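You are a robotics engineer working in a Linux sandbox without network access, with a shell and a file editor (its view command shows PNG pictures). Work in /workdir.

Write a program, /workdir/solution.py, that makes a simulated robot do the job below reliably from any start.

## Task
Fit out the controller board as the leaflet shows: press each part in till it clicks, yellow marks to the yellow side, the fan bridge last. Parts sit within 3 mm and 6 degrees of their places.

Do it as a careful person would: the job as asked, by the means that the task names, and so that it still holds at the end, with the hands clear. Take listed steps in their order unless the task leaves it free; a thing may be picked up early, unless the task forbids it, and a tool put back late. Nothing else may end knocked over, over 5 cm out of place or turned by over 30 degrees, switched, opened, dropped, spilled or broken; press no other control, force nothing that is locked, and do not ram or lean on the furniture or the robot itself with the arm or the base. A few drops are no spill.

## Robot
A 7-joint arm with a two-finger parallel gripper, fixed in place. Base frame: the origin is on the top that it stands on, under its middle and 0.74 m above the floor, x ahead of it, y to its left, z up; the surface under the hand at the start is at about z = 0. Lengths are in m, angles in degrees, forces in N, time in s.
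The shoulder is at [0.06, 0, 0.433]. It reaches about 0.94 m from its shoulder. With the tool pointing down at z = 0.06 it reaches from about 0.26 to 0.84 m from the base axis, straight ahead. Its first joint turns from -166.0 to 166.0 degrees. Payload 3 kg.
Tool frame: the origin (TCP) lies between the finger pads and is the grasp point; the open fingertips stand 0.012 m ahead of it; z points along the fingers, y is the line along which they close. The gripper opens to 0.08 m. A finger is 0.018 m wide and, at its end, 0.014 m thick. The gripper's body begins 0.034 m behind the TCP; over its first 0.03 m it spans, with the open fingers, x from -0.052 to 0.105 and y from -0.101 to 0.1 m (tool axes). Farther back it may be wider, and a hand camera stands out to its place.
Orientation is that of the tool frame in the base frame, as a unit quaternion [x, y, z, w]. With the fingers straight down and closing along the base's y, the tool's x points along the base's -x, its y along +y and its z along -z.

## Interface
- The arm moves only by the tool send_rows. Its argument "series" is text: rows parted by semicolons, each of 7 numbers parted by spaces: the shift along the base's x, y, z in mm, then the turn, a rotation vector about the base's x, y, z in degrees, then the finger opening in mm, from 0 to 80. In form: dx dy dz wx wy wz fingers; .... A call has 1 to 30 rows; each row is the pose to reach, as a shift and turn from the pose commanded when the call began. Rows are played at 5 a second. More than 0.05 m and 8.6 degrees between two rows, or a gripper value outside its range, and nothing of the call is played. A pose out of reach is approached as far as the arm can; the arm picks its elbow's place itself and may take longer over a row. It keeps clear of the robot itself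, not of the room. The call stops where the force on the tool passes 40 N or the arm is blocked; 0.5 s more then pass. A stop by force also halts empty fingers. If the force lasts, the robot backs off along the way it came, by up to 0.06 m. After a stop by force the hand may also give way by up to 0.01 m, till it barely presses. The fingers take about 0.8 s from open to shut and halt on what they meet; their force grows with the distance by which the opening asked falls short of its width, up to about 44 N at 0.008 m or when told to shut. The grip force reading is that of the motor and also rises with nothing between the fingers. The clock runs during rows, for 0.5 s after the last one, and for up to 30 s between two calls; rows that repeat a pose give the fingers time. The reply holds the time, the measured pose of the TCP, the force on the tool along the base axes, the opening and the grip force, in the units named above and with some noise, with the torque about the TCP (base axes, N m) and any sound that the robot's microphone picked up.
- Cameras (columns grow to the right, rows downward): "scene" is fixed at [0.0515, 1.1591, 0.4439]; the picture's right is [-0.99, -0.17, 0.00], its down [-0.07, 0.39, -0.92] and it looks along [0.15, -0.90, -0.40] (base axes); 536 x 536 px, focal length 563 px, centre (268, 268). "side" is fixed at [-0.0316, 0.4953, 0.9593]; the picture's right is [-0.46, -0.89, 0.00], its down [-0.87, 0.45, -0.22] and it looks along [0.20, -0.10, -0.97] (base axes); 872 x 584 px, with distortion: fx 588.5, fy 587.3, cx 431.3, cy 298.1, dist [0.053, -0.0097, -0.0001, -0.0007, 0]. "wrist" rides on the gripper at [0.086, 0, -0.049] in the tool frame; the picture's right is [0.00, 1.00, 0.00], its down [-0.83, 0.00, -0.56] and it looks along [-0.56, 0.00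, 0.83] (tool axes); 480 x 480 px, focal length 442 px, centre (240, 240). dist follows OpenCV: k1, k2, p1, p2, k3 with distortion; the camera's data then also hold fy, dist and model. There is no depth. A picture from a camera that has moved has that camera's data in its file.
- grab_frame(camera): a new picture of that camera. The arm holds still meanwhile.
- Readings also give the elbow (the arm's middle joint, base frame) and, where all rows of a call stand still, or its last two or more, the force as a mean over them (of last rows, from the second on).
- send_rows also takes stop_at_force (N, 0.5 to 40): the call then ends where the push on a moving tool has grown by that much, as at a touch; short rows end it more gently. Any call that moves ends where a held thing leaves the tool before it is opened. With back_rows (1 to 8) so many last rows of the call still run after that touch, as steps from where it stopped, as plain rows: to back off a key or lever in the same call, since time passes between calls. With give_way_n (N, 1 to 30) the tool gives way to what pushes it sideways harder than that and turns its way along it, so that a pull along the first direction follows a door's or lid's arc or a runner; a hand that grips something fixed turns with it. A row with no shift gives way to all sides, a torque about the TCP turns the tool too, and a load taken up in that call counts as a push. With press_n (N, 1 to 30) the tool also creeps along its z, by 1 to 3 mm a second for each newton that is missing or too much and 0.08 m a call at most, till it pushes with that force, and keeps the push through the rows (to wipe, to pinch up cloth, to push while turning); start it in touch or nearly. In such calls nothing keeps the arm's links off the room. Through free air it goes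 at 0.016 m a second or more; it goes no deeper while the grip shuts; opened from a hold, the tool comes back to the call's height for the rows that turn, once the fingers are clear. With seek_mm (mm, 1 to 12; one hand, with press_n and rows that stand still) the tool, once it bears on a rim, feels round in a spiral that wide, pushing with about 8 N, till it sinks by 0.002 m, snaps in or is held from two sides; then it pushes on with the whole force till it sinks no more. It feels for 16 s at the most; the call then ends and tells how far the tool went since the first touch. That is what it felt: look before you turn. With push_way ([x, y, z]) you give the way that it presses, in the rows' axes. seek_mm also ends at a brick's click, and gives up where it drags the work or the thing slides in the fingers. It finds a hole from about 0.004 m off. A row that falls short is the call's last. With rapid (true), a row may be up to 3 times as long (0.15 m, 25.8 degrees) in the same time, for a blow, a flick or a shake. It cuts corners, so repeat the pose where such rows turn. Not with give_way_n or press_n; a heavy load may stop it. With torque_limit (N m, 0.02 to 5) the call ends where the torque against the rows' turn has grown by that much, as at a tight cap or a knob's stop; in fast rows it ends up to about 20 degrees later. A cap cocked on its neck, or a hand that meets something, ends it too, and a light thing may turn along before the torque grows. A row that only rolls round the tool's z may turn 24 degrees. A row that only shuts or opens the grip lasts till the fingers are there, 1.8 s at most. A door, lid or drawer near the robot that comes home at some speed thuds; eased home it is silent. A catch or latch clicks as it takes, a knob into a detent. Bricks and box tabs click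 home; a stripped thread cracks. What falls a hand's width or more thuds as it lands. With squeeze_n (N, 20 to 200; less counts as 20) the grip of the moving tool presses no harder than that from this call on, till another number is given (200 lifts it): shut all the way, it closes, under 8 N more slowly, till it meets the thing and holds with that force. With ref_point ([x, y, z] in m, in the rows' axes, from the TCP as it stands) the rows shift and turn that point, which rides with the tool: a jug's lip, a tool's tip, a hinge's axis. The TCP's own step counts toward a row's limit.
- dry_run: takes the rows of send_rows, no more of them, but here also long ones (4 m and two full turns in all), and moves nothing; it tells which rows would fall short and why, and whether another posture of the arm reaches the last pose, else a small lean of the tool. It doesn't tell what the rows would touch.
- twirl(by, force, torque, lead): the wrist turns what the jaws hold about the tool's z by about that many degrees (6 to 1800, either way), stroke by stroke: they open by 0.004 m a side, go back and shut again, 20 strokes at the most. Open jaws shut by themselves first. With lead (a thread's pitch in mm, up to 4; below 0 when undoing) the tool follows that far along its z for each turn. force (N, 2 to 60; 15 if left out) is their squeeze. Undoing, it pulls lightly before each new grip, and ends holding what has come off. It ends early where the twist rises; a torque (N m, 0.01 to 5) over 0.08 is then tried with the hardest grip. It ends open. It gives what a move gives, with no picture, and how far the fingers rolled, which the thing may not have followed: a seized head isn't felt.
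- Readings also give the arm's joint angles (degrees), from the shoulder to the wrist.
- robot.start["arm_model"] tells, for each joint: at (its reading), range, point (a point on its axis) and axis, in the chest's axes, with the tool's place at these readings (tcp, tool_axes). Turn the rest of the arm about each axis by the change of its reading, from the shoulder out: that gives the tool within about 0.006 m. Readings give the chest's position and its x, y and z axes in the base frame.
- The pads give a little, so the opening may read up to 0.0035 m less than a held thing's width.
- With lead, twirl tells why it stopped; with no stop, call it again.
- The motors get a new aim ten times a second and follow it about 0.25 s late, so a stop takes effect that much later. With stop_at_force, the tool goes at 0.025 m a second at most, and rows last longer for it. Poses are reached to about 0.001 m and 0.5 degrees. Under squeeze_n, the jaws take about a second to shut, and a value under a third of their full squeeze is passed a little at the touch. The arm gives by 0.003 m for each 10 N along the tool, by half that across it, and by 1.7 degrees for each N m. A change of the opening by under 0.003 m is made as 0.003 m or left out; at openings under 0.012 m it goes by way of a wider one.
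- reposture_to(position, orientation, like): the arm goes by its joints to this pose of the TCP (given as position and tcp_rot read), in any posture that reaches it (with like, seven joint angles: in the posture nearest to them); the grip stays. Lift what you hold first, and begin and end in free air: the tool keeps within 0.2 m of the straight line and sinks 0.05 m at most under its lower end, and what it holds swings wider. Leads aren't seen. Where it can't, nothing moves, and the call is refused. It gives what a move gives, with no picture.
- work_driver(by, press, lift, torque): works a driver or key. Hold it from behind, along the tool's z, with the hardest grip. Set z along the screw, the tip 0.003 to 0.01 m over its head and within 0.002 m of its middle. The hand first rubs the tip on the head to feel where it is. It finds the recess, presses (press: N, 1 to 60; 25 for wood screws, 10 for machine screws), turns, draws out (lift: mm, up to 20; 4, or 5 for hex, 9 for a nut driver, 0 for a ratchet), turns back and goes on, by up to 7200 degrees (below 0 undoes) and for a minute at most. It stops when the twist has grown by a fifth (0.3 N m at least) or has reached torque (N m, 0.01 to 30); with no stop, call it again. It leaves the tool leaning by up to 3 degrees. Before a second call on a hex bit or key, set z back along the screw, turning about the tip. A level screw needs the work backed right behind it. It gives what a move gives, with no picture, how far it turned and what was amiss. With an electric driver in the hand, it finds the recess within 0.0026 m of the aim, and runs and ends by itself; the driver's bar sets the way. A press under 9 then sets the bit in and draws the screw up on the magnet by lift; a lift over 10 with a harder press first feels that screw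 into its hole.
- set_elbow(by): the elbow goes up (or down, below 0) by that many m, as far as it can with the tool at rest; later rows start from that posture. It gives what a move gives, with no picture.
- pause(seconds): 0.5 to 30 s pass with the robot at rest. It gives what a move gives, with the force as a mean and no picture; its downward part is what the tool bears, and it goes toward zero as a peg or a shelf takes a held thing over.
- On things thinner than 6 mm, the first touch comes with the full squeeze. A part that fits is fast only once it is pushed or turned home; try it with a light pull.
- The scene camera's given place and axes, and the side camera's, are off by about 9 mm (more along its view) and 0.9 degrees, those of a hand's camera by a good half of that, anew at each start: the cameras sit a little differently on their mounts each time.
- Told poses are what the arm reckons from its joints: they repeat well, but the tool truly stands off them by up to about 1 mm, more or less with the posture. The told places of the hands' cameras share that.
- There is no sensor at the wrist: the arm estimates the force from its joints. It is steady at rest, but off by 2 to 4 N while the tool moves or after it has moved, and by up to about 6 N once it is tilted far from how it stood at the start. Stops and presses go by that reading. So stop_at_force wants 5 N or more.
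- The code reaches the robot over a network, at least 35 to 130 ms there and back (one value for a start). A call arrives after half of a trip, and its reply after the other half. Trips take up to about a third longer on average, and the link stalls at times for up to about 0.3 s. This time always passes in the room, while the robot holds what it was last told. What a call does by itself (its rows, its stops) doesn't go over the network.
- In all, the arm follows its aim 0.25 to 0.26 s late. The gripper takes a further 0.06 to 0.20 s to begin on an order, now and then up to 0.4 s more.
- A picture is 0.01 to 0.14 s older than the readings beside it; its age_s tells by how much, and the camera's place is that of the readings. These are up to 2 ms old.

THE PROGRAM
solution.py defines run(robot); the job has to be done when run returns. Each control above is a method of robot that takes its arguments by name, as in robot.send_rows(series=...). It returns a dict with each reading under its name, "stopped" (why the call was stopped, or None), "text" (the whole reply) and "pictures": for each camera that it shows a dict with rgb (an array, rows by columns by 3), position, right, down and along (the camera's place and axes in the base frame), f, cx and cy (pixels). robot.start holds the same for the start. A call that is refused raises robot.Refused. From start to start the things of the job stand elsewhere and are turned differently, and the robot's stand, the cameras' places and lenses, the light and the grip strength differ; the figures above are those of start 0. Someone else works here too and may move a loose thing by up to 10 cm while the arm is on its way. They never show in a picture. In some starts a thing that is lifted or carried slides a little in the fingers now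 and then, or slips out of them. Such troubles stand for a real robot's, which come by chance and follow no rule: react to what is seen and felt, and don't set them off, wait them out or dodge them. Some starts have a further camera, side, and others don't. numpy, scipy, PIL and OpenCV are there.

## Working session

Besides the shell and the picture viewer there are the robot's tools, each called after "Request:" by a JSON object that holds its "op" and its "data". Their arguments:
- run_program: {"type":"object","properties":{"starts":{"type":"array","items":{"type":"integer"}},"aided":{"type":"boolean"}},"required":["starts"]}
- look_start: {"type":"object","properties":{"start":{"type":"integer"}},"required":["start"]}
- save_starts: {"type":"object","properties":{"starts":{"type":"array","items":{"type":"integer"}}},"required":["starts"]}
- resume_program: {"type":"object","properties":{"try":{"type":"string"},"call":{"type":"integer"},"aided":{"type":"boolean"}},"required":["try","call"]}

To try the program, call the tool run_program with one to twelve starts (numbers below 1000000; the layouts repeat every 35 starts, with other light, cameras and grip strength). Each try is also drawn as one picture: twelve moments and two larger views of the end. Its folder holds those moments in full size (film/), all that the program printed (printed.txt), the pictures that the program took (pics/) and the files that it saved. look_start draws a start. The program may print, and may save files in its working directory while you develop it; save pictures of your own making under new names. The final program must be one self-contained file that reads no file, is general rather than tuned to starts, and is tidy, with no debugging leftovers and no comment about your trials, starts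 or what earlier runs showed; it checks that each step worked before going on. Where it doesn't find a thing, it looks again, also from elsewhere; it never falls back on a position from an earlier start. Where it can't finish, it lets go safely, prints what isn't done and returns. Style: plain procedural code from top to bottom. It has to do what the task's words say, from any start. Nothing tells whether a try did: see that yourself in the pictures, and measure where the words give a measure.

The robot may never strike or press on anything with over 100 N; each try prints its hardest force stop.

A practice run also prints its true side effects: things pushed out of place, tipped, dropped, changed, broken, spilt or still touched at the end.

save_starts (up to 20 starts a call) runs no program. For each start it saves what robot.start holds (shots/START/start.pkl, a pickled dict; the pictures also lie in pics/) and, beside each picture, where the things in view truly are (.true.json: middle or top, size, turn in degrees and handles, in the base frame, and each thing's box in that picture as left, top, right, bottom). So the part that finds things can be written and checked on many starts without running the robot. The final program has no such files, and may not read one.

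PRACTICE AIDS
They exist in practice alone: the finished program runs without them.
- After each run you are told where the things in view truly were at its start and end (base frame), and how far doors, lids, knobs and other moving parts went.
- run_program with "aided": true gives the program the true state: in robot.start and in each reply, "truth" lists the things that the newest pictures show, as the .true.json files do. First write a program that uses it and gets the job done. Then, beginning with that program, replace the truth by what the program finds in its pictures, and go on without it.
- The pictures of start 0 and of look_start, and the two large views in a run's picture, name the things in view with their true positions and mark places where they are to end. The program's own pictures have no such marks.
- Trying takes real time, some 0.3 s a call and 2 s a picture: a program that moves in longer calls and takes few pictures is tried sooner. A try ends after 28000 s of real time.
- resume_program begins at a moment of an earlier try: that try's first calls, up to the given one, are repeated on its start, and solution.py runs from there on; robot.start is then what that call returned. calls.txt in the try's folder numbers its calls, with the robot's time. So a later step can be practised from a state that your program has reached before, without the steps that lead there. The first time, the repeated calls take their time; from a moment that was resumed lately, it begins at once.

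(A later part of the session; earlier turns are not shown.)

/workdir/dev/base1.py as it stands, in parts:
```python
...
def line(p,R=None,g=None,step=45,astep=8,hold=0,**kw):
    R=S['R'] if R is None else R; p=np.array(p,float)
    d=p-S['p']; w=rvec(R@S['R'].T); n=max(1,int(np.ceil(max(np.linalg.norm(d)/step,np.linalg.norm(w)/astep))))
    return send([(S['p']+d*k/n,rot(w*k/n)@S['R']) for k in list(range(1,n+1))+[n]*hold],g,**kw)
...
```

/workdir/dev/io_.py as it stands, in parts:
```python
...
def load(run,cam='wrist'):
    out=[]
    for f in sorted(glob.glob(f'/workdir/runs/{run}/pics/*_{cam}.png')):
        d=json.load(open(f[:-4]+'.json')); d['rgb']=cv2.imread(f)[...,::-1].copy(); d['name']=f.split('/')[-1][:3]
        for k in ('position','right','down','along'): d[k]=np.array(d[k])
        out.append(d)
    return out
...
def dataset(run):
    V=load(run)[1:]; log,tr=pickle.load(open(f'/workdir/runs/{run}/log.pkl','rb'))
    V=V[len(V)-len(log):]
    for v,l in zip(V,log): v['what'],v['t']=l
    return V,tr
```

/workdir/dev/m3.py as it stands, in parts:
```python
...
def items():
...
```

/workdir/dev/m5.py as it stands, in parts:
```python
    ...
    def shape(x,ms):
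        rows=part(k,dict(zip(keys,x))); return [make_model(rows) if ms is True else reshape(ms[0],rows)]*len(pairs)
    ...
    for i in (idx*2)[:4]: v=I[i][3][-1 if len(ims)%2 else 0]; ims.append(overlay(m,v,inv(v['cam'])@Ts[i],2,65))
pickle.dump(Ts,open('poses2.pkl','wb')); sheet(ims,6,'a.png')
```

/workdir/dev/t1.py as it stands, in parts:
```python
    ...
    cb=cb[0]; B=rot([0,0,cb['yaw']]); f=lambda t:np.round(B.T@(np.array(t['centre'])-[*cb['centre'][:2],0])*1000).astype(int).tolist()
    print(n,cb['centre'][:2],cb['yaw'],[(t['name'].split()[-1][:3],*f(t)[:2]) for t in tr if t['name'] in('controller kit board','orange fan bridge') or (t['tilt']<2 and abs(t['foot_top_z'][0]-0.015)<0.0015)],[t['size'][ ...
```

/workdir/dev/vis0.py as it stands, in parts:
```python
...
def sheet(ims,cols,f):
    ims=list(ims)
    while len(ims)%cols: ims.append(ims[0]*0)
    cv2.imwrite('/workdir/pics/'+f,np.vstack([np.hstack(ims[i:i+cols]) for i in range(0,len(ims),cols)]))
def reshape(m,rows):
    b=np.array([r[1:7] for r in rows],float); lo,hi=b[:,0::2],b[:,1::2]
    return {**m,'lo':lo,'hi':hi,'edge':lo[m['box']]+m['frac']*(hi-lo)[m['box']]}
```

View /workdir/pics/a.png

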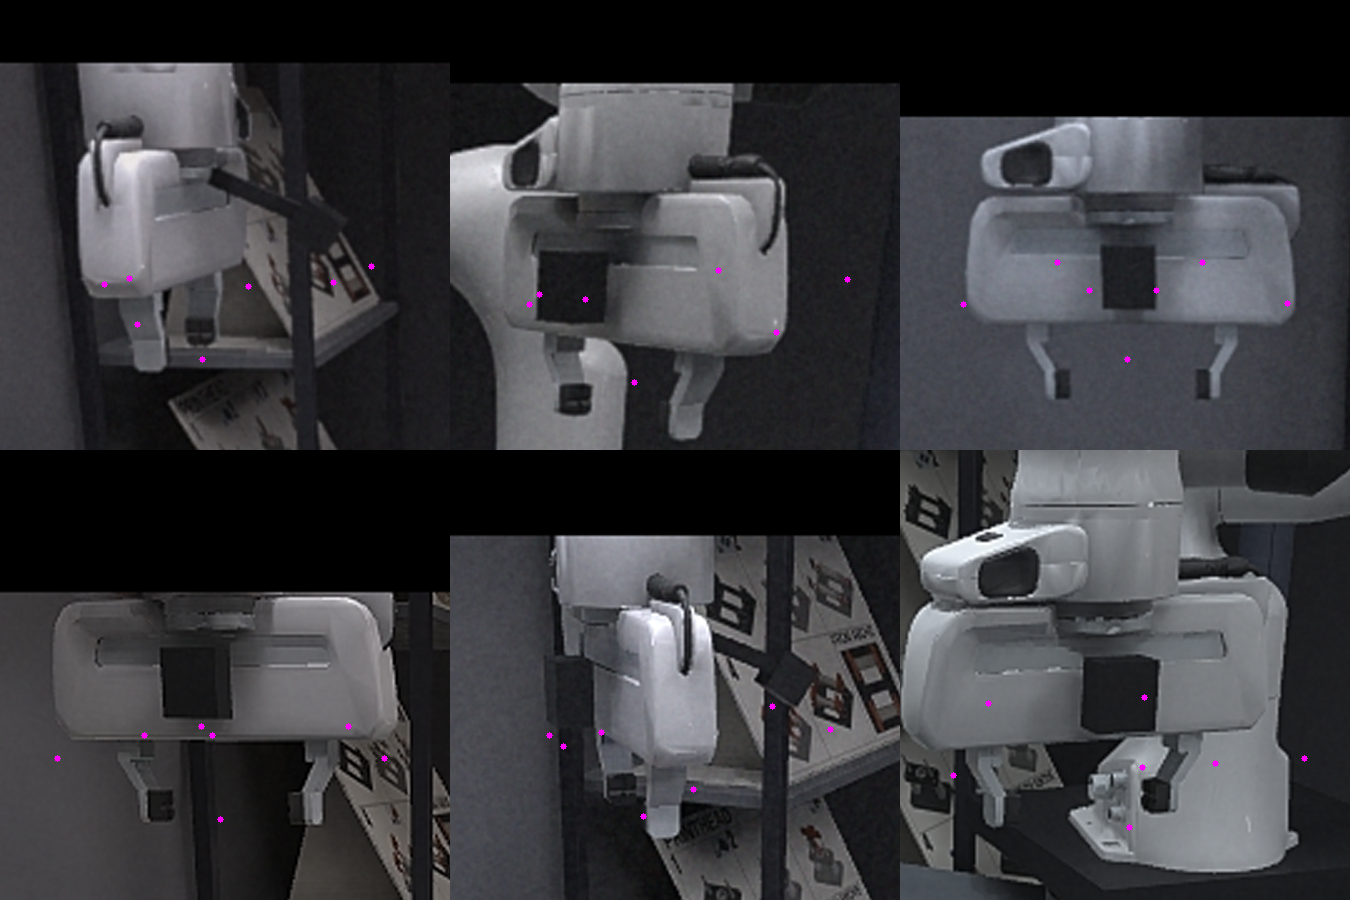

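```bash
mkdir -p /workdir/src; cd /workdir/src; cat > s1_geometry.py <<'E'
"""Fit out the controller board: find the loose parts, stand them up, press them in, fan bridge last.

Lengths are in mm and angles in degrees. Poses are 4 x 4 matrices, often in stacks. The board frame has its origin on
the table under the middle of the controller, x along its lettering and z up. A part's frame has its origin in the
middle of the face that meets the socket, with the pins along -z and the yellow mark towards -y.
"""
from types import SimpleNamespace as Record

import cv2
import numpy as np
from scipy.spatial.transform import Rotation

cv2.setNumThreads(1)


# ---------------------------------------------------------------------------------------------------------- geometry

def turn(vector):
    """Rotation matrices of rotation vectors."""
    return Rotation.from_rotvec(vector, degrees=True).as_matrix()


def turn_vector(matrix):
    return Rotation.from_matrix(matrix[..., :3, :3]).as_rotvec(degrees=True)


def pose(rotation=np.eye(3), position=(0, 0, 0)):
    position = np.asarray(position, float)
    out = np.zeros(np.broadcast_shapes(rotation.shape[:-2], position.shape[:-1]) + (4, 4))
    out[..., :3, :3], out[..., :3, 3], out[..., 3, 3] = rotation, position, 1
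    return out


def shift(x=0, y=0, z=0):
    return pose(position=np.stack(np.broadcast_arrays(x, y, z), -1))


def spin(x=0, y=0, z=0):
    return pose(turn(np.stack(np.broadcast_arrays(x, y, z), -1)))


def nudge(step):
    """The pose of a shift followed by a rotation vector."""
    return pose(turn(step[..., 3:6]), step[..., :3])


def invert(frame):
    back = np.swapaxes(frame[..., :3, :3], -1, -2)
    return pose(back, -(back @ frame[..., :3, 3:])[..., 0])


def apply(frame, points):
    return np.asarray(points, float) @ np.swapaxes(frame[..., :3, :3], -1, -2) + (
        frame[..., None, :3, 3] if np.ndim(points) > 1 else frame[..., :3, 3])


def length(vectors):
    return np.linalg.norm(vectors, axis=-1)


def angle_between(first, second):
    trace = (first[..., :3, :3] * second[..., :3, :3]).sum((-1, -2))
    return np.degrees(np.arccos(np.clip((trace - 1) / 2, -1, 1)))


def grid(*axes):
    """All combinations of the given values, one flat array for each argument."""
    return [values.ravel() for values in np.meshgrid(*axes, indexing='ij')]


def sphere_points(count):
    height = 1 - (2 * np.arange(count) + 1) / count
    around = np.arange(count) * np.pi * (3 - 5 ** 0.5)
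    return np.c_[np.sqrt(1 - height ** 2) * np.cos(around), np.sqrt(1 - height ** 2) * np.sin(around), height]


def frame_along(direction):
    """Rotations whose z axes are the given unit vectors."""
    across = np.cross(direction, [0.36, 0.48, 0.8])
    across /= length(across)[..., None]
    return np.stack([across, np.cross(direction, across), direction], -1)


CORNERS = np.stack(grid((-1, 1), (-1, 1), (-1, 1)), 1)


def solids(limits, frame=np.eye(4)):
    """Boxes given as (x from, x to, y from, y to, z from, z to) in a frame, as their poses and half sizes."""
    limits = np.reshape(limits, (-1, 3, 2)).astype(float)
    return frame @ pose(position=limits.mean(2)), (limits[..., 1] - limits[..., 0]) / 2


def joined(*groups):
    return tuple(np.concatenate(items) for items in zip(*groups))


def box_corners(group):
    return apply(group[0], CORNERS * group[1][:, None])


def separation(first, first_half, second, second_half):
    """The widest gap between pairs of boxes along their separating axes; below zero where they overlap."""
    axes = np.swapaxes(first[:, :3, :3], 1, 2)
    cosine, offset = axes @ second[:, :3, :3], (axes @ (second - first)[:, :3, 3:])[..., 0]
    size, a, b = abs(cosine), [1, 2, 0], [2, 0, 1]
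    own = abs(offset) - first_half - (size * second_half[:, None]).sum(2)
    other = abs((offset[..., None] * cosine).sum(1)) - (first_half[..., None] * size).sum(1) - second_half
    crossed = (abs(offset[:, b, None] * cosine[:, a] - offset[:, a, None] * cosine[:, b])
               - first_half[:, a, None] * size[:, b] - first_half[:, b, None] * size[:, a]
               - second_half[:, None, a] * size[:, :, b] - second_half[:, None, b] * size[:, :, a])
    sine = np.sqrt(np.maximum(1 - cosine ** 2, 1e-9))
    crossed = np.where(sine > 0.03, crossed / sine, -1e9).max((1, 2))
    return np.maximum(np.maximum(own.max(1), other.max(1)), crossed)


def clearance(frames, body, obstacles, enough=10.0):
    """For each frame, the least gap between the body's boxes in that frame and the obstacles, up to enough."""
    gaps, back = np.full(len(frames), float(enough)), invert(obstacles[0])
    for box, half in zip(*body):
        live = np.nonzero(gaps > -1)[0]
        for chunk in np.array_split(live, len(live) // 1000 + 1):
            placed = frames[chunk] @ box
            outside = abs(apply(back, placed[:, :3, 3])) - obstacles[1][:, None]
            near, index = np.nonzero(length(np.maximum(outside, 0)) < length(half) + enough)
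            reach = (abs(placed[index, 2, :3]) * half).sum(1) + (abs(back[near, :3, 2]) * obstacles[1][near]).sum(1)
            level = abs(placed[index, 2, 3] - obstacles[0][near, 2, 3]) < reach + enough
            near, index = near[level], index[level]
            halves = np.broadcast_to(half, (len(index), 3))
            np.minimum.at(gaps, chunk[index], separation(placed[index], halves, obstacles[0][near], obstacles[1][near]))
    return gaps
E
cat > s2_models.py <<'E'


# -------------------------------------------------------------------------------------- the board and parts as boxes

def box(colour, size_x, size_y, bottom, top, x=0.0, y=0.0, sharp=True):
    """A coloured box; one that isn't sharp stands in for a round shape, whose edges are not looked for."""
    limits = (x - size_x / 2, x + size_x / 2, y - size_y / 2, y + size_y / 2, bottom, top)
    return Record(colour=colour, limits=limits, sharp=sharp)


def module(board, top, size_x, size_y, row, pins, pitch):
    """A small circuit board with a yellow edge and two rows of pins."""
    return ([box(board, size_x, size_y, 2.5, 4.1), box('yellow', size_x + 0.2, 2.6, 2.5, 4.3, y=1.2 - size_y / 2),
             box('yellow', pins * pitch + 0.5 * (pins > 8), 2.5, 0, 2.5, y=-row),
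             box('black', pins * pitch + 0.5 * (pins > 8), 2.5, 0, 2.5, y=row)] + top
            + [box('gold', 0.6, 0.6, -6, 0, (i - (pins - 1) / 2) * pitch, y) for i in range(pins) for y in (-row, row)])


def driver(colour):
    sink = [box(colour, 14, 11.2, 4.1, 6.8, y=0.3)]
    sink += [box(colour, 1.25, 11.2, 6.8, 16, (i - 2.5) * 2.55, 0.3) for i in range(6)]
    return Record(boxes=module('white', sink, 20.2, 15.3, 6.35, 8, 2.54), sign=colour, keyed=True, tipping=14,
                  body=[(-7, 7, -5.3, 5.9, 4.1, 16), (-10.1, 10.1, -7.6, 7.6, 0, 4.1)],
                  pins=[(-9.2, 9.2, -6.7, 6.7, -6, 0)], rests=(103, 105))


def fuse(colour):
    boxes = [box(colour, 18.8, 4.7, 0, 10.8), box(colour, 19, 5.4, 10.8, 12.7)]
    return Record(boxes=boxes + [box('metal', 5.2, 0.6, -6.6, 0, x) for x in (-4.65, 4.65)], sign=colour, keyed=False,
                  tipping=None, body=[(-9.5, 9.5, -2.5, 2.5, 0, 12.7)], pins=[(-7.3, 7.3, -0.3, 0.3, -6.6, 0)],
                  rests=(90, 90))


def relay():
    blades = [box('gold', 4.9, 0.6, -7.2, 0, x, y) for x in (-4.8, 4.8) for y in (-4.5, 4.5)]
    return Record(boxes=[box('slate', 22.8, 15.5, 0, 21.9)] + blades, sign='slate', keyed=False, tipping=4,
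                  body=[(-11.5, 11.5, -7.8, 7.8, 0, 22)], pins=[(-7.3, 7.3, -4.8, 4.8, -7.2, 0)], rests=(90, 90))


def radio():
    return Record(boxes=module('navy', [box('metal', 19.6, 15.5, 4.1, 9.8, y=1)], 24.8, 21.8, 9.5, 10, 2.2),
                  sign='navy', keyed=True, tipping=20, pins=[(-10.2, 10.2, -9.8, 9.8, -6, 0)], rests=(90, 90),
                  body=[(-9.8, 9.8, -6.8, 8.8, 4.1, 9.8), (-12.4, 12.4, -10.9, 10.9, 0, 4.1)])


def plug():
    boxes = [box('green', 20.6, 13.1, 0, 13.9), box('green', 17.7, 5.7, -6.8, 0),
             box('yellow', 20, 2.7, 13.5, 14.2, y=-5.25)]
    return Record(boxes=boxes, sign='green', keyed=True, tipping=4, body=[(-10.3, 10.3, -6.5, 6.5, 0, 14)],
                  pins=[(-8.9, 8.9, -2.9, 2.9, -6.8, 0)], rests=(90, 90))


def memory_stick():
    boxes = [box('purple', 16.3, 7.6, 0, 26.7), box('metal', 12, 4.5, -8, 0),
             box('yellow', 12, 2.7, 17.1, 27.1, y=-2.75)]
    return Record(boxes=boxes, sign='purple', keyed=True, tipping=None, body=[(-8.4, 8.4, -4, 4, 0, 27)],
                  pins=[(-6, 6, -2.3, 2.3, -8, 0)], rests=(90, 90))


def bridge():
    boxes = [box('black', 40, 40, 14, 24), box('orange', 41, 41, 10, 13.9, sharp=False)]
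    for side in (-1, 1):
        boxes += [box('orange', 79, 18, 10, 14, side * 59.5), box('orange', 12, 12, 0, 10, side * 92, sharp=False),
                  box('orange', 5, 5, -8, 0, side * 92, sharp=False)]
    return Record(boxes=boxes, sign='orange', keyed=False, tipping=None, rests=(90, 90),
                  body=[(-20, 20, -20, 20, 14, 24), (-99, 99, -9, 9, 10, 14), (-23, 23, -23, 23, 10, 14),
                        (-99, -85, -7, 7, 0, 10), (85, 99, -7, 7, 0, 10)],
                  pins=[(-95, -89, -3, 3, -8, 0), (89, 95, -3, 3, -8, 0)])


# A kind's sign is the colour that it is found by, and tipping the lean from which it still settles on its pins. Rests
# are the angles by which it lies on a side and on an end.
KINDS = {'blue driver': driver('blue'), 'red driver': driver('red'), 'red fuse': fuse('red'), 'blue fuse': fuse('blue'),
         'radio': radio(), 'relay': relay(), 'memory stick': memory_stick(), 'plug': plug(), 'fan bridge': bridge()}

# The leaflet's steps in their order: the part and the middle of its seat.
STEPS = [('blue driver', -60, 32, 34.6), ('blue driver', -20, 32, 34.6), ('blue driver', 20, 32, 34.6),
         ('red driver', 60, 32, 34.6), ('red fuse', -70, -8, 34.6), ('blue fuse', -28, -8, 34.6),
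         ('radio', 68, -10, 34.6), ('relay', 18, -10, 34.6), ('memory stick', 52, -48, 34.6),
         ('plug', -68, -46, 34.6), ('plug', -24, -46, 34.6), ('fan bridge', 0, 32, 46)]

# Sockets: colour, size, size of a slot, the slots' offsets. The kit's holders are 5 mm larger and have the same slots.
SOCKETS = {'blue driver': ('dark', 25, 19.2, 20.6, 2.8, (-6.35, 6.35)),
           'red driver': ('dark', 25, 19.2, 20.6, 2.8, (-6.35, 6.35)),
           'red fuse': ('red', 22, 9, 16.4, 2.8, (0,)), 'blue fuse': ('blue', 22, 9, 16.4, 2.8, (0,)),
           'radio': ('dark', 27, 25.6, 22.6, 2.8, (-9.5, 9.5)), 'relay': ('dark', 25, 18, 16.4, 2.8, (-4.5, 4.5)),
           'memory stick': ('white', 18.2, 10.4, 14, 6.2, (0,)), 'plug': ('green', 24, 13, 20, 7.6, (0,))}
HOLDERS = [('blue driver', -255, -55), ('blue driver', -205, -55), ('blue driver', -155, -55), ('red driver', -255, 5),
           ('red fuse', -205, 5), ('blue fuse', -155, 5), ('relay', 155, 5), ('radio', 210, 5), ('plug', 155, -55),
           ('plug', 210, -55), ('memory stick', 262, -25)]
KIT_TOP, HOLDER_TOP, PCB_TOP = 12, 21.8, 25.6


def board_boxes():
    """The kit and the empty controller, from the bottom up."""
    boxes = [box('kit', 600, 220, 0, KIT_TOP, y=10), box('label', 122, 15, KIT_TOP, KIT_TOP + 0.1, y=-87, sharp=False)]
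    for x, y in zip(*grid((-1, 1), (-1, 1))):
        boxes += [box('orange', 23, 5, KIT_TOP, 20, x * 101.5, y * 72.5, sharp=False),
                  box('orange', 5, 20, KIT_TOP, 20, x * 110.5, y * 65, sharp=False)]
    boxes += [box('dark', 14, 14, KIT_TOP, HOLDER_TOP, x, 94, sharp=False) for x in (-277, -93)]
    for name, x, y in HOLDERS:
        _, size_x, size_y, slot_x, slot_y, rows = SOCKETS[name]
        boxes.append(box('dark', size_x + 5, size_y + 5, KIT_TOP, HOLDER_TOP, x, y))
        boxes += [box('black', slot_x, slot_y - 0.2, HOLDER_TOP - 0.1, HOLDER_TOP + 0.02, x, y + row) for row in rows]
    boxes += [box('metal', 216, 140, KIT_TOP, PCB_TOP - 0.2, sharp=False), box('pcb', 204, 126, PCB_TOP - 0.2, PCB_TOP)]
    for name, x, y, top in STEPS[:-1]:
        colour, size_x, size_y, slot_x, slot_y, rows = SOCKETS[name]
        keyed = KINDS[name].keyed
        boxes.append(box(colour, size_x, size_y, PCB_TOP, top, x, y))
        boxes += [box('black', slot_x, slot_y, top - 0.1, top + 0.02, x, y + row)
                  for row in rows if row >= 0 or not keyed]
        if keyed:
            boxes.append(box('yellow', slot_x + 0.2, 2.5, PCB_TOP + 1, top + 0.1, x, y - size_y / 2 + 1.15))
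    return boxes + [box('dark', 14, 14, PCB_TOP, 46, x, 32, sharp=False) for x in (-92, 92)]


def make_model(boxes, spacing):
    """Boxes as arrays, with points along their edges."""
    limits = np.array([item.limits for item in boxes], float)
    low, high = limits[:, 0::2], limits[:, 1::2]
    owners, points, ways = [], [], []
    for index, axis, first, second in zip(*grid(np.arange(len(boxes)), (0, 1, 2), (0, 1), (0, 1))):
        size = np.roll(high[index] - low[index], -axis)
        if boxes[index].sharp and size[0] > 1.4 and (first or size[1] > 0.3) and (second or size[2] > 0.3):
            count = max(1, round(size[0] / spacing / (1 + size[0] / 150)))
            share = np.c_[(np.arange(count) + 0.5) / count, np.full(count, first), np.full(count, second)]
            points.append(low[index] + np.roll(share * size, axis, 1))
            owners += [index] * count
            ways += [axis] * count
    return Record(low=low, high=high, colours=np.array([COLOUR_NAMES.index(item.colour) for item in boxes]),
                  edges=np.vstack(points), owners=np.array(owners), ways=np.eye(3)[ways],
                  corners=box_corners(solids(limits)))


def cast(model, origins, rays):
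    """How far along each ray the model is met, which box (-1 for none), and the axis of the face."""
    steep = (1 / np.where(abs(rays) < 1e-9, 1e-9, rays)).astype(np.float32).T[..., None]
    origins = np.atleast_2d(origins).T[..., None]
    first = (model.low.T[:, None] - origins).astype(np.float32) * steep
    second = (model.high.T[:, None] - origins).astype(np.float32) * steep
    entries = np.minimum(first, second)
    entry = entries.max(0)
    entry[(entry > np.maximum(first, second).min(0)) | (entry <= 0)] = 1e9
    each, nearest = np.arange(len(entry)), entry.argmin(1)
    distance = entry[each, nearest]
    return distance, np.where(distance < 1e9, nearest, -1), entries[:, each, nearest].argmax(0)
E
cat > s4_edges.py <<'E'


# ------------------------------------------------------------------------------------------- fitting models to edges

def project(picture, points):
    return points[..., :2] / np.maximum(points[..., 2:], 1) * picture.focal + picture.centre


def camera_of(picture):
    return picture.told @ world.camera_error


def seen_from(picture, frame):
    return invert(camera_of(picture)) @ frame


def paint(image, picture, boxes, value):
    """Fills the outlines of boxes, given by their corners in the camera's frame."""
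    for corners in boxes:
        ahead, behind = corners[corners[:, 2] > 10], corners[corners[:, 2] <= 10]
        if len(ahead):
            share = (ahead[:, None, 2:] - 10) / (ahead[:, None, 2:] - behind[:, 2:])
            cut = (ahead[:, None] + share * (behind - ahead[:, None])).reshape(-1, 3)
            outline = cv2.convexHull(np.round(project(picture, np.vstack([ahead, cut])) * 4).astype(np.int32))
            cv2.fillConvexPoly(image, outline, value, shift=2)


def visible_edges(model, picture, frame):
    """The edge points that should show in the picture: their numbers, pixels and normals."""
    points = apply(frame, model.edges)
    pixels = project(picture, points)
    column, row = np.clip(pixels, 0, len(picture.hidden) - 1).astype(int).T
    index = np.nonzero((points[:, 2] > 30) & (picture.hidden[row, column] == 0))[0]
    points, pixels = points[index], pixels[index]
    tangents = project(picture, points + 0.1 * model.ways[index] @ frame[:3, :3].T) - pixels
    normals = tangents[:, ::-1] * [1, -1] / (length(tangents)[:, None] + 1e-9)
    sides = [np.c_[(pixels + side * normals - picture.centre) / picture.focal, np.ones(len(index))] @ frame[:3, :3]
             for side in (-0.7, 0.7)]
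    depths, boxes, faces = np.stack([cast(model, invert(frame)[:3, 3], rays) for rays in sides], 1)
    colours = np.where(boxes < 0, -1, model.colours[boxes.astype(int)])
    differ = (colours[0] != colours[1]) | (faces[0] != faces[1]) | (abs(depths[0] - depths[1]) > 2)
    shown = (boxes == model.owners[index]).any(0) & (abs(depths.min(0) - points[:, 2]) < 1.4) & differ
    return index[shown], pixels[shown], normals[shown]


def match_edges(model, picture, frame, reach):
    """Looks across each of the model's edges, about reach pixels far, for the edge in the picture."""
    index, pixels, normals = visible_edges(model, picture, frame)
    if not len(index):
        return Record(picture=picture, points=np.zeros((0, 3)), pixels=pixels, normals=normals, weights=np.zeros(0))
    steps = np.arange(-np.ceil(2.5 * reach) - 1.5, np.ceil(2.5 * reach) + 1.6, 0.5)
    samples = (pixels[:, None] + steps[:, None] * normals[:, None]).astype(np.float32)
    profile = cv2.remap(picture.image, samples, None, cv2.INTER_LINEAR, borderMode=cv2.BORDER_REPLICATE)
    slope = length(profile[:, 2:] - profile[:, :-2])
    strength = (slope / (slope + 0.06 * length(profile[:, 1:-1]) + 5))[:, 1:-1] ** 2
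    peaks = (slope[:, 1:-1] >= slope[:, 2:]) & (slope[:, 1:-1] > slope[:, :-2])
    merit = peaks * strength * np.exp(-0.5 * (steps[2:-2] / reach) ** 2)
    each, best = np.arange(len(index)), merit.argmax(1)
    before, top, after = (slope[each, best + i] for i in range(3))
    offsets = steps[best + 2] + np.clip(0.25 * (before - after) / np.minimum(before - 2 * top + after, -1e-6), -1, 1)
    return Record(picture=picture, points=model.edges[index], pixels=pixels + offsets[:, None] * normals,
                  normals=normals, weights=strength[each, best] * (merit.max(1) > 0.01))


def solve(matches, frames_of, values, spread, reach):
    """One robust least-squares step. frames_of(values) gives the model's pose in each camera, and the values are
    expected within spread of zero. Returns the values and a quality from 0 to about 0.5."""
    def misses(trial):
        return np.concatenate([((project(m.picture, apply(frame, m.points)) - m.pixels) * m.normals).sum(1)
                               for m, frame in zip(matches, frames_of(trial))])

    weights, miss = np.concatenate([m.weights for m in matches]), misses(values)
    slopes = np.stack([(misses(values + 1e-3 * unit) - miss) / 1e-3 for unit in np.eye(len(values))], 1)
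    prior, step = np.asarray(spread, float) ** -2, np.zeros(len(values))
    for _ in range(4):
        trust = weights / (1 + ((miss + slopes @ step) / (0.6 * reach)) ** 2) ** 2 / reach
        step = -np.linalg.solve(slopes.T @ (trust[:, None] * slopes) + np.diag(prior),
                                slopes.T @ (trust * miss) + prior * values)
    return values + step, (weights * np.exp(-((miss + slopes @ step) / 1.0) ** 2)).sum() / (len(weights) + 10)


def fit_edges(model, pictures, frame, spread, reaches, pivot=np.eye(4)):
    """Moves a model about a pivot, by about spread in the pivot's axes, till its edges lie on those in the pictures."""
    seen, back = [seen_from(picture, frame @ pivot) for picture in pictures], invert(pivot)

    def frames_of(trial):
        return np.array(seen) @ (nudge(trial) @ back)

    values, quality = np.zeros(6), 0
    for reach in reaches:
        matches = [match_edges(model, picture, at, reach) for picture, at in zip(pictures, frames_of(values))]
        values, quality = solve(matches, frames_of, values, spread, reach)
    return frame @ pivot @ nudge(values) @ back, quality


def slide_onto_edges(model, picture, frame, radius):
    """Slides a model across the picture, by up to radius pixels, to where its edges agree best with those seen."""
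    across, down = (cv2.Sobel(picture.image, cv2.CV_32F, *order, scale=0.125) for order in ((1, 0), (0, 1)))
    tensor = np.dstack([(across * across).sum(2), (across * down).sum(2), (down * down).sum(2)])
    tensor /= (tensor[..., 0] + tensor[..., 2] + (0.06 * length(picture.image) + 5) ** 2)[..., None]
    tensor = np.pad(cv2.GaussianBlur(tensor, (0, 0), 1.2), ((radius, radius), (radius, radius), (0, 0)))
    seen = seen_from(picture, frame)
    _, pixels, normals = visible_edges(model, picture, seen)
    merit = np.zeros((2 * radius + 1, 2 * radius + 1))
    for (column, row), (x, y) in zip(np.round(pixels).astype(int), normals):
        merit += tensor[row:row + 2 * radius + 1, column:column + 2 * radius + 1] @ [x * x - y * y, 4 * x * y, y * y - x * x]
    row, column = np.degrees((np.array(np.unravel_index(merit.argmax(), merit.shape)) - radius) / picture.focal)
    return camera_of(picture) @ spin(-row, column) @ seen
E
```

```text
(no output)
```

```bash
cd /workdir/dev; cat > c1.py <<'E'
import pickle,sys
from io_ import dataset
COLOUR_NAMES='blue red green purple orange yellow gold white black slate navy metal kit table dark pcb label'.split()
for f in ('s1_geometry','s2_models','s4_edges'): exec(open(f'../src/{f}.py').read())
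np.set_printoptions(precision=2,suppress=True,linewidth=200)
import m3
world=Record(); cal=pickle.load(open('cal.pkl','rb')); Ts=pickle.load(open('poses2.pkl','rb')); I=m3.items()
BM=make_model(board_boxes(),2.5); data={c:[] for c in COLOUR_NAMES}
def pic(v):
    p=Record(told=pose(Rotation.from_matrix(np.array([v['right'],v['down'],v['along']]).T).as_matrix(),v['position']*1000),image=cv2.GaussianBlur(v['rgb'].astype(np.float32),(0,0),0.7),focal=v['f'],centre=np.array([239.5,239.5]),hidden=np.zeros((480,480),np.uint8))
    p.hidden[345:,:115]=1; p.hidden[345:,380:]=1; return p
def static(p,B):
    lab=np.full((480,480),COLOUR_NAMES.index('table'),np.uint8); C=apply(seen_from(p,B),BM.corners)
    for c,k in zip(C,BM.colours): paint(lab,p,[c],int(k))
    return lab
rng=np.random.default_rng(0)
for ri,run in enumerate(cal):
    world.camera_error=nudge(cal[run][0]); B=cal[run][1]; V,tr=dataset(run)
    sv=[pic(v) for v in V if v['what']=='survey']; white=np.median(np.vstack([p.image[(static(p,B)==12)&(p.hidden==0)] for p in sv]),0); print(run,white)
    feat=lambda c:(lambda l:np.c_[l[:,0]-l[:,1],l[:,2]-l[:,1],l.mean(1)])(np.log(c/white+0.06))
    for v in V:
        p=pic(v); lab=static(p,B); er=(cv2.erode(lab,np.ones((5,5)))==cv2.dilate(lab,np.ones((5,5))))&(p.hidden==0)
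        for c in ('kit','table','dark','pcb'):
            px=p.image[(lab==COLOUR_NAMES.index(c))&er]
            if len(px)>500: data[c].append(np.c_[feat(px[rng.integers(len(px),size=100)]),np.full(100,ri)])
    for it,T in zip(I,Ts):
        if it[0]!=run: continue
        name=[k for k in KINDS if all(w in it[1]['name'] for w in k.split())][0]; m=make_model(KINDS[name].boxes,1.2); ps=[pic(v) for v in it[3]]
        T,q=fit_edges(m,ps,T,[2,2,2,5,5,5],[4,3,2,1.5,1]); print(name,round(q,2),end='; ')
        if q<0.17: continue
        for p in ps:
            M=seen_from(p,T); uv=project(p,apply(M,m.corners.reshape(-1,3))); a,b=np.clip(uv.min(0),0,479).astype(int),np.clip(uv.max(0),0,479).astype(int)
            x,y=grid(np.arange(a[0],b[0]),np.arange(a[1],b[1])); d,k,_=cast(m,invert(M)[:3,3],np.c_[(np.c_[x,y]-239.5)/p.focal,np.ones(len(x))]@M[:3,:3])
            lab=np.full((480,480),255,np.uint8); lab[y,x]=np.where(k<0,255,m.colours[k]); er=(cv2.erode(lab,np.ones((2,2)))==cv2.dilate(lab,np.ones((2,2))))&(p.hidden==0)
            for c in set(m.colours):
                px=p.image[(lab==c)&er]
                if len(px)>30: data[COLOUR_NAMES[c]].append(np.c_[feat(px[rng.integers(len(px),size=150)]),np.full(150,ri)])
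    print()
ims=[]
for c,d in data.items():
    if not d: continue
    d=np.vstack(d); print(c,len(d),[np.percentile(d[:,i],[5,50,95]) for i in range(3)])
    im=np.full((260,400,3),255,np.uint8)
    for j,(ox,i,k) in enumerate(((100,0,1),(300,None,2))):
        cv2.line(im,(ox,0),(ox,260),(200,200,200)); cv2.line(im,(0,130),(400,130),(200,200,200))
    for r in d[rng.permutation(len(d))]:
        col=[(255,0,0),(0,160,0),(0,0,255)][int(r[3])]
        cv2.circle(im,(int(100+r[0]*70),int(130-r[1]*70)),0,col); cv2.circle(im,(int(300+(r[1]-r[0])*60),int(130-r[2]*70)),0,col)
    cv2.putText(im,c,(3,14),0,.55,(0,0,0)); cv2.rectangle(im,(0,0),(399,259),(0,0,0)); ims.append(im)
import vis0; vis0.sheet(ims,4,'a.png'); pickle.dump(data,open('coldata.pkl','wb'))
E
python3 c1.py
```

```text
010_start0 [150.96 141.68 134.33]
blue driver 0.29; blue driver 0.23; blue driver 0.29; red driver 0.28; red fuse 0.37; blue fuse 0.36; relay 0.38; plug 0.28; plug 0.26; memory stick 0.25; 
010_start29 [142.11 140.35 130.41]
blue driver 0.33; blue driver 0.23; blue driver 0.3; red driver 0.22; red fuse 0.34; blue fuse 0.32; relay 0.18; radio 0.19; plug 0.28; plug 0.19; memory stick 0.16; 
010_start3 [154.48 139.36 129.25]
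blue driver 0.13; blue driver 0.25; blue driver 0.17; red driver 0.26; red fuse 0.34; blue fuse 0.34; relay 0.21; radio 0.25; plug 0.25; plug 0.25; memory stick 0.19; 
blue 4950 [array([-0.82, -0.5 , -0.11]), array([0.24, 0.61, 0.84]), array([-1.53, -0.7 , -0.11])]
red 2700 [array([0.05, 0.78, 1.2 ]), array([-0.07,  0.04,  0.12]), array([-1.66, -0.82, -0.16])]
green 2700 [array([-0.75, -0.56, -0.1 ]), array([-0.39, -0.3 ,  0.08]), array([-1.45, -0.72, -0.3 ])]
purple 900 [array([0.06, 0.19, 0.33]), array([0.22, 0.54, 0.8 ]), array([-1.3 , -0.71, -0.1 ])]
yellow 7800 [array([-0.06,  0.09,  0.14]), array([-1.02, -0.55,  0.06]), array([-1.51, -0.71, -0.08])]
gold 6600 [array([-0.05,  0.11,  0.2 ]), array([-0.67, -0.33,  0.03]), array([-1.54, -0.86,  0.37])]
white 4950 [array([-0.11, -0.04,  0.1 ]), array([-0.2 ,  0.07,  0.25]), array([-1.1 , -0.35,  0.27])]
black 4950 [array([-0.08, -0.03,  0.1 ]), array([-0.24,  0.08,  0.13]), array([-1.68, -1.19, -0.37])]
slate 1350 [array([-0.12, -0.08, -0.03]), array([0.05, 0.15, 0.19]), array([-1.35, -0.84, -0.25])]
navy 900 [array([-0.3 , -0.13,  0.06]), array([-0.29,  0.36,  0.59]), array([-1.73, -1.13, -0.48])]
metal 4050 [array([-0.1 , -0.05,  0.07]), array([0.04, 0.11, 0.2 ]), array([-1.27, -0.44,  0.59])]
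kit 14100 [array([-0.04, -0.  ,  0.02]), array([-0.04, -0.01,  0.04]), array([-0.82, -0.17,  0.17])]
table 13800 [array([-0.15, -0.09, -0.03]), array([0.06, 0.14, 0.16]), array([-1.14, -0.26,  0.05])]
dark 12900 [array([-0.12, -0.05,  0.05]), array([-0.08,  0.12,  0.16]), array([-1.65, -0.86, -0.34])]
pcb 7700 [array([-0.66, -0.48, -0.08]), array([-0.24, -0.15,  0.1 ]), array([-1.17, -0.69, -0.12])]
```

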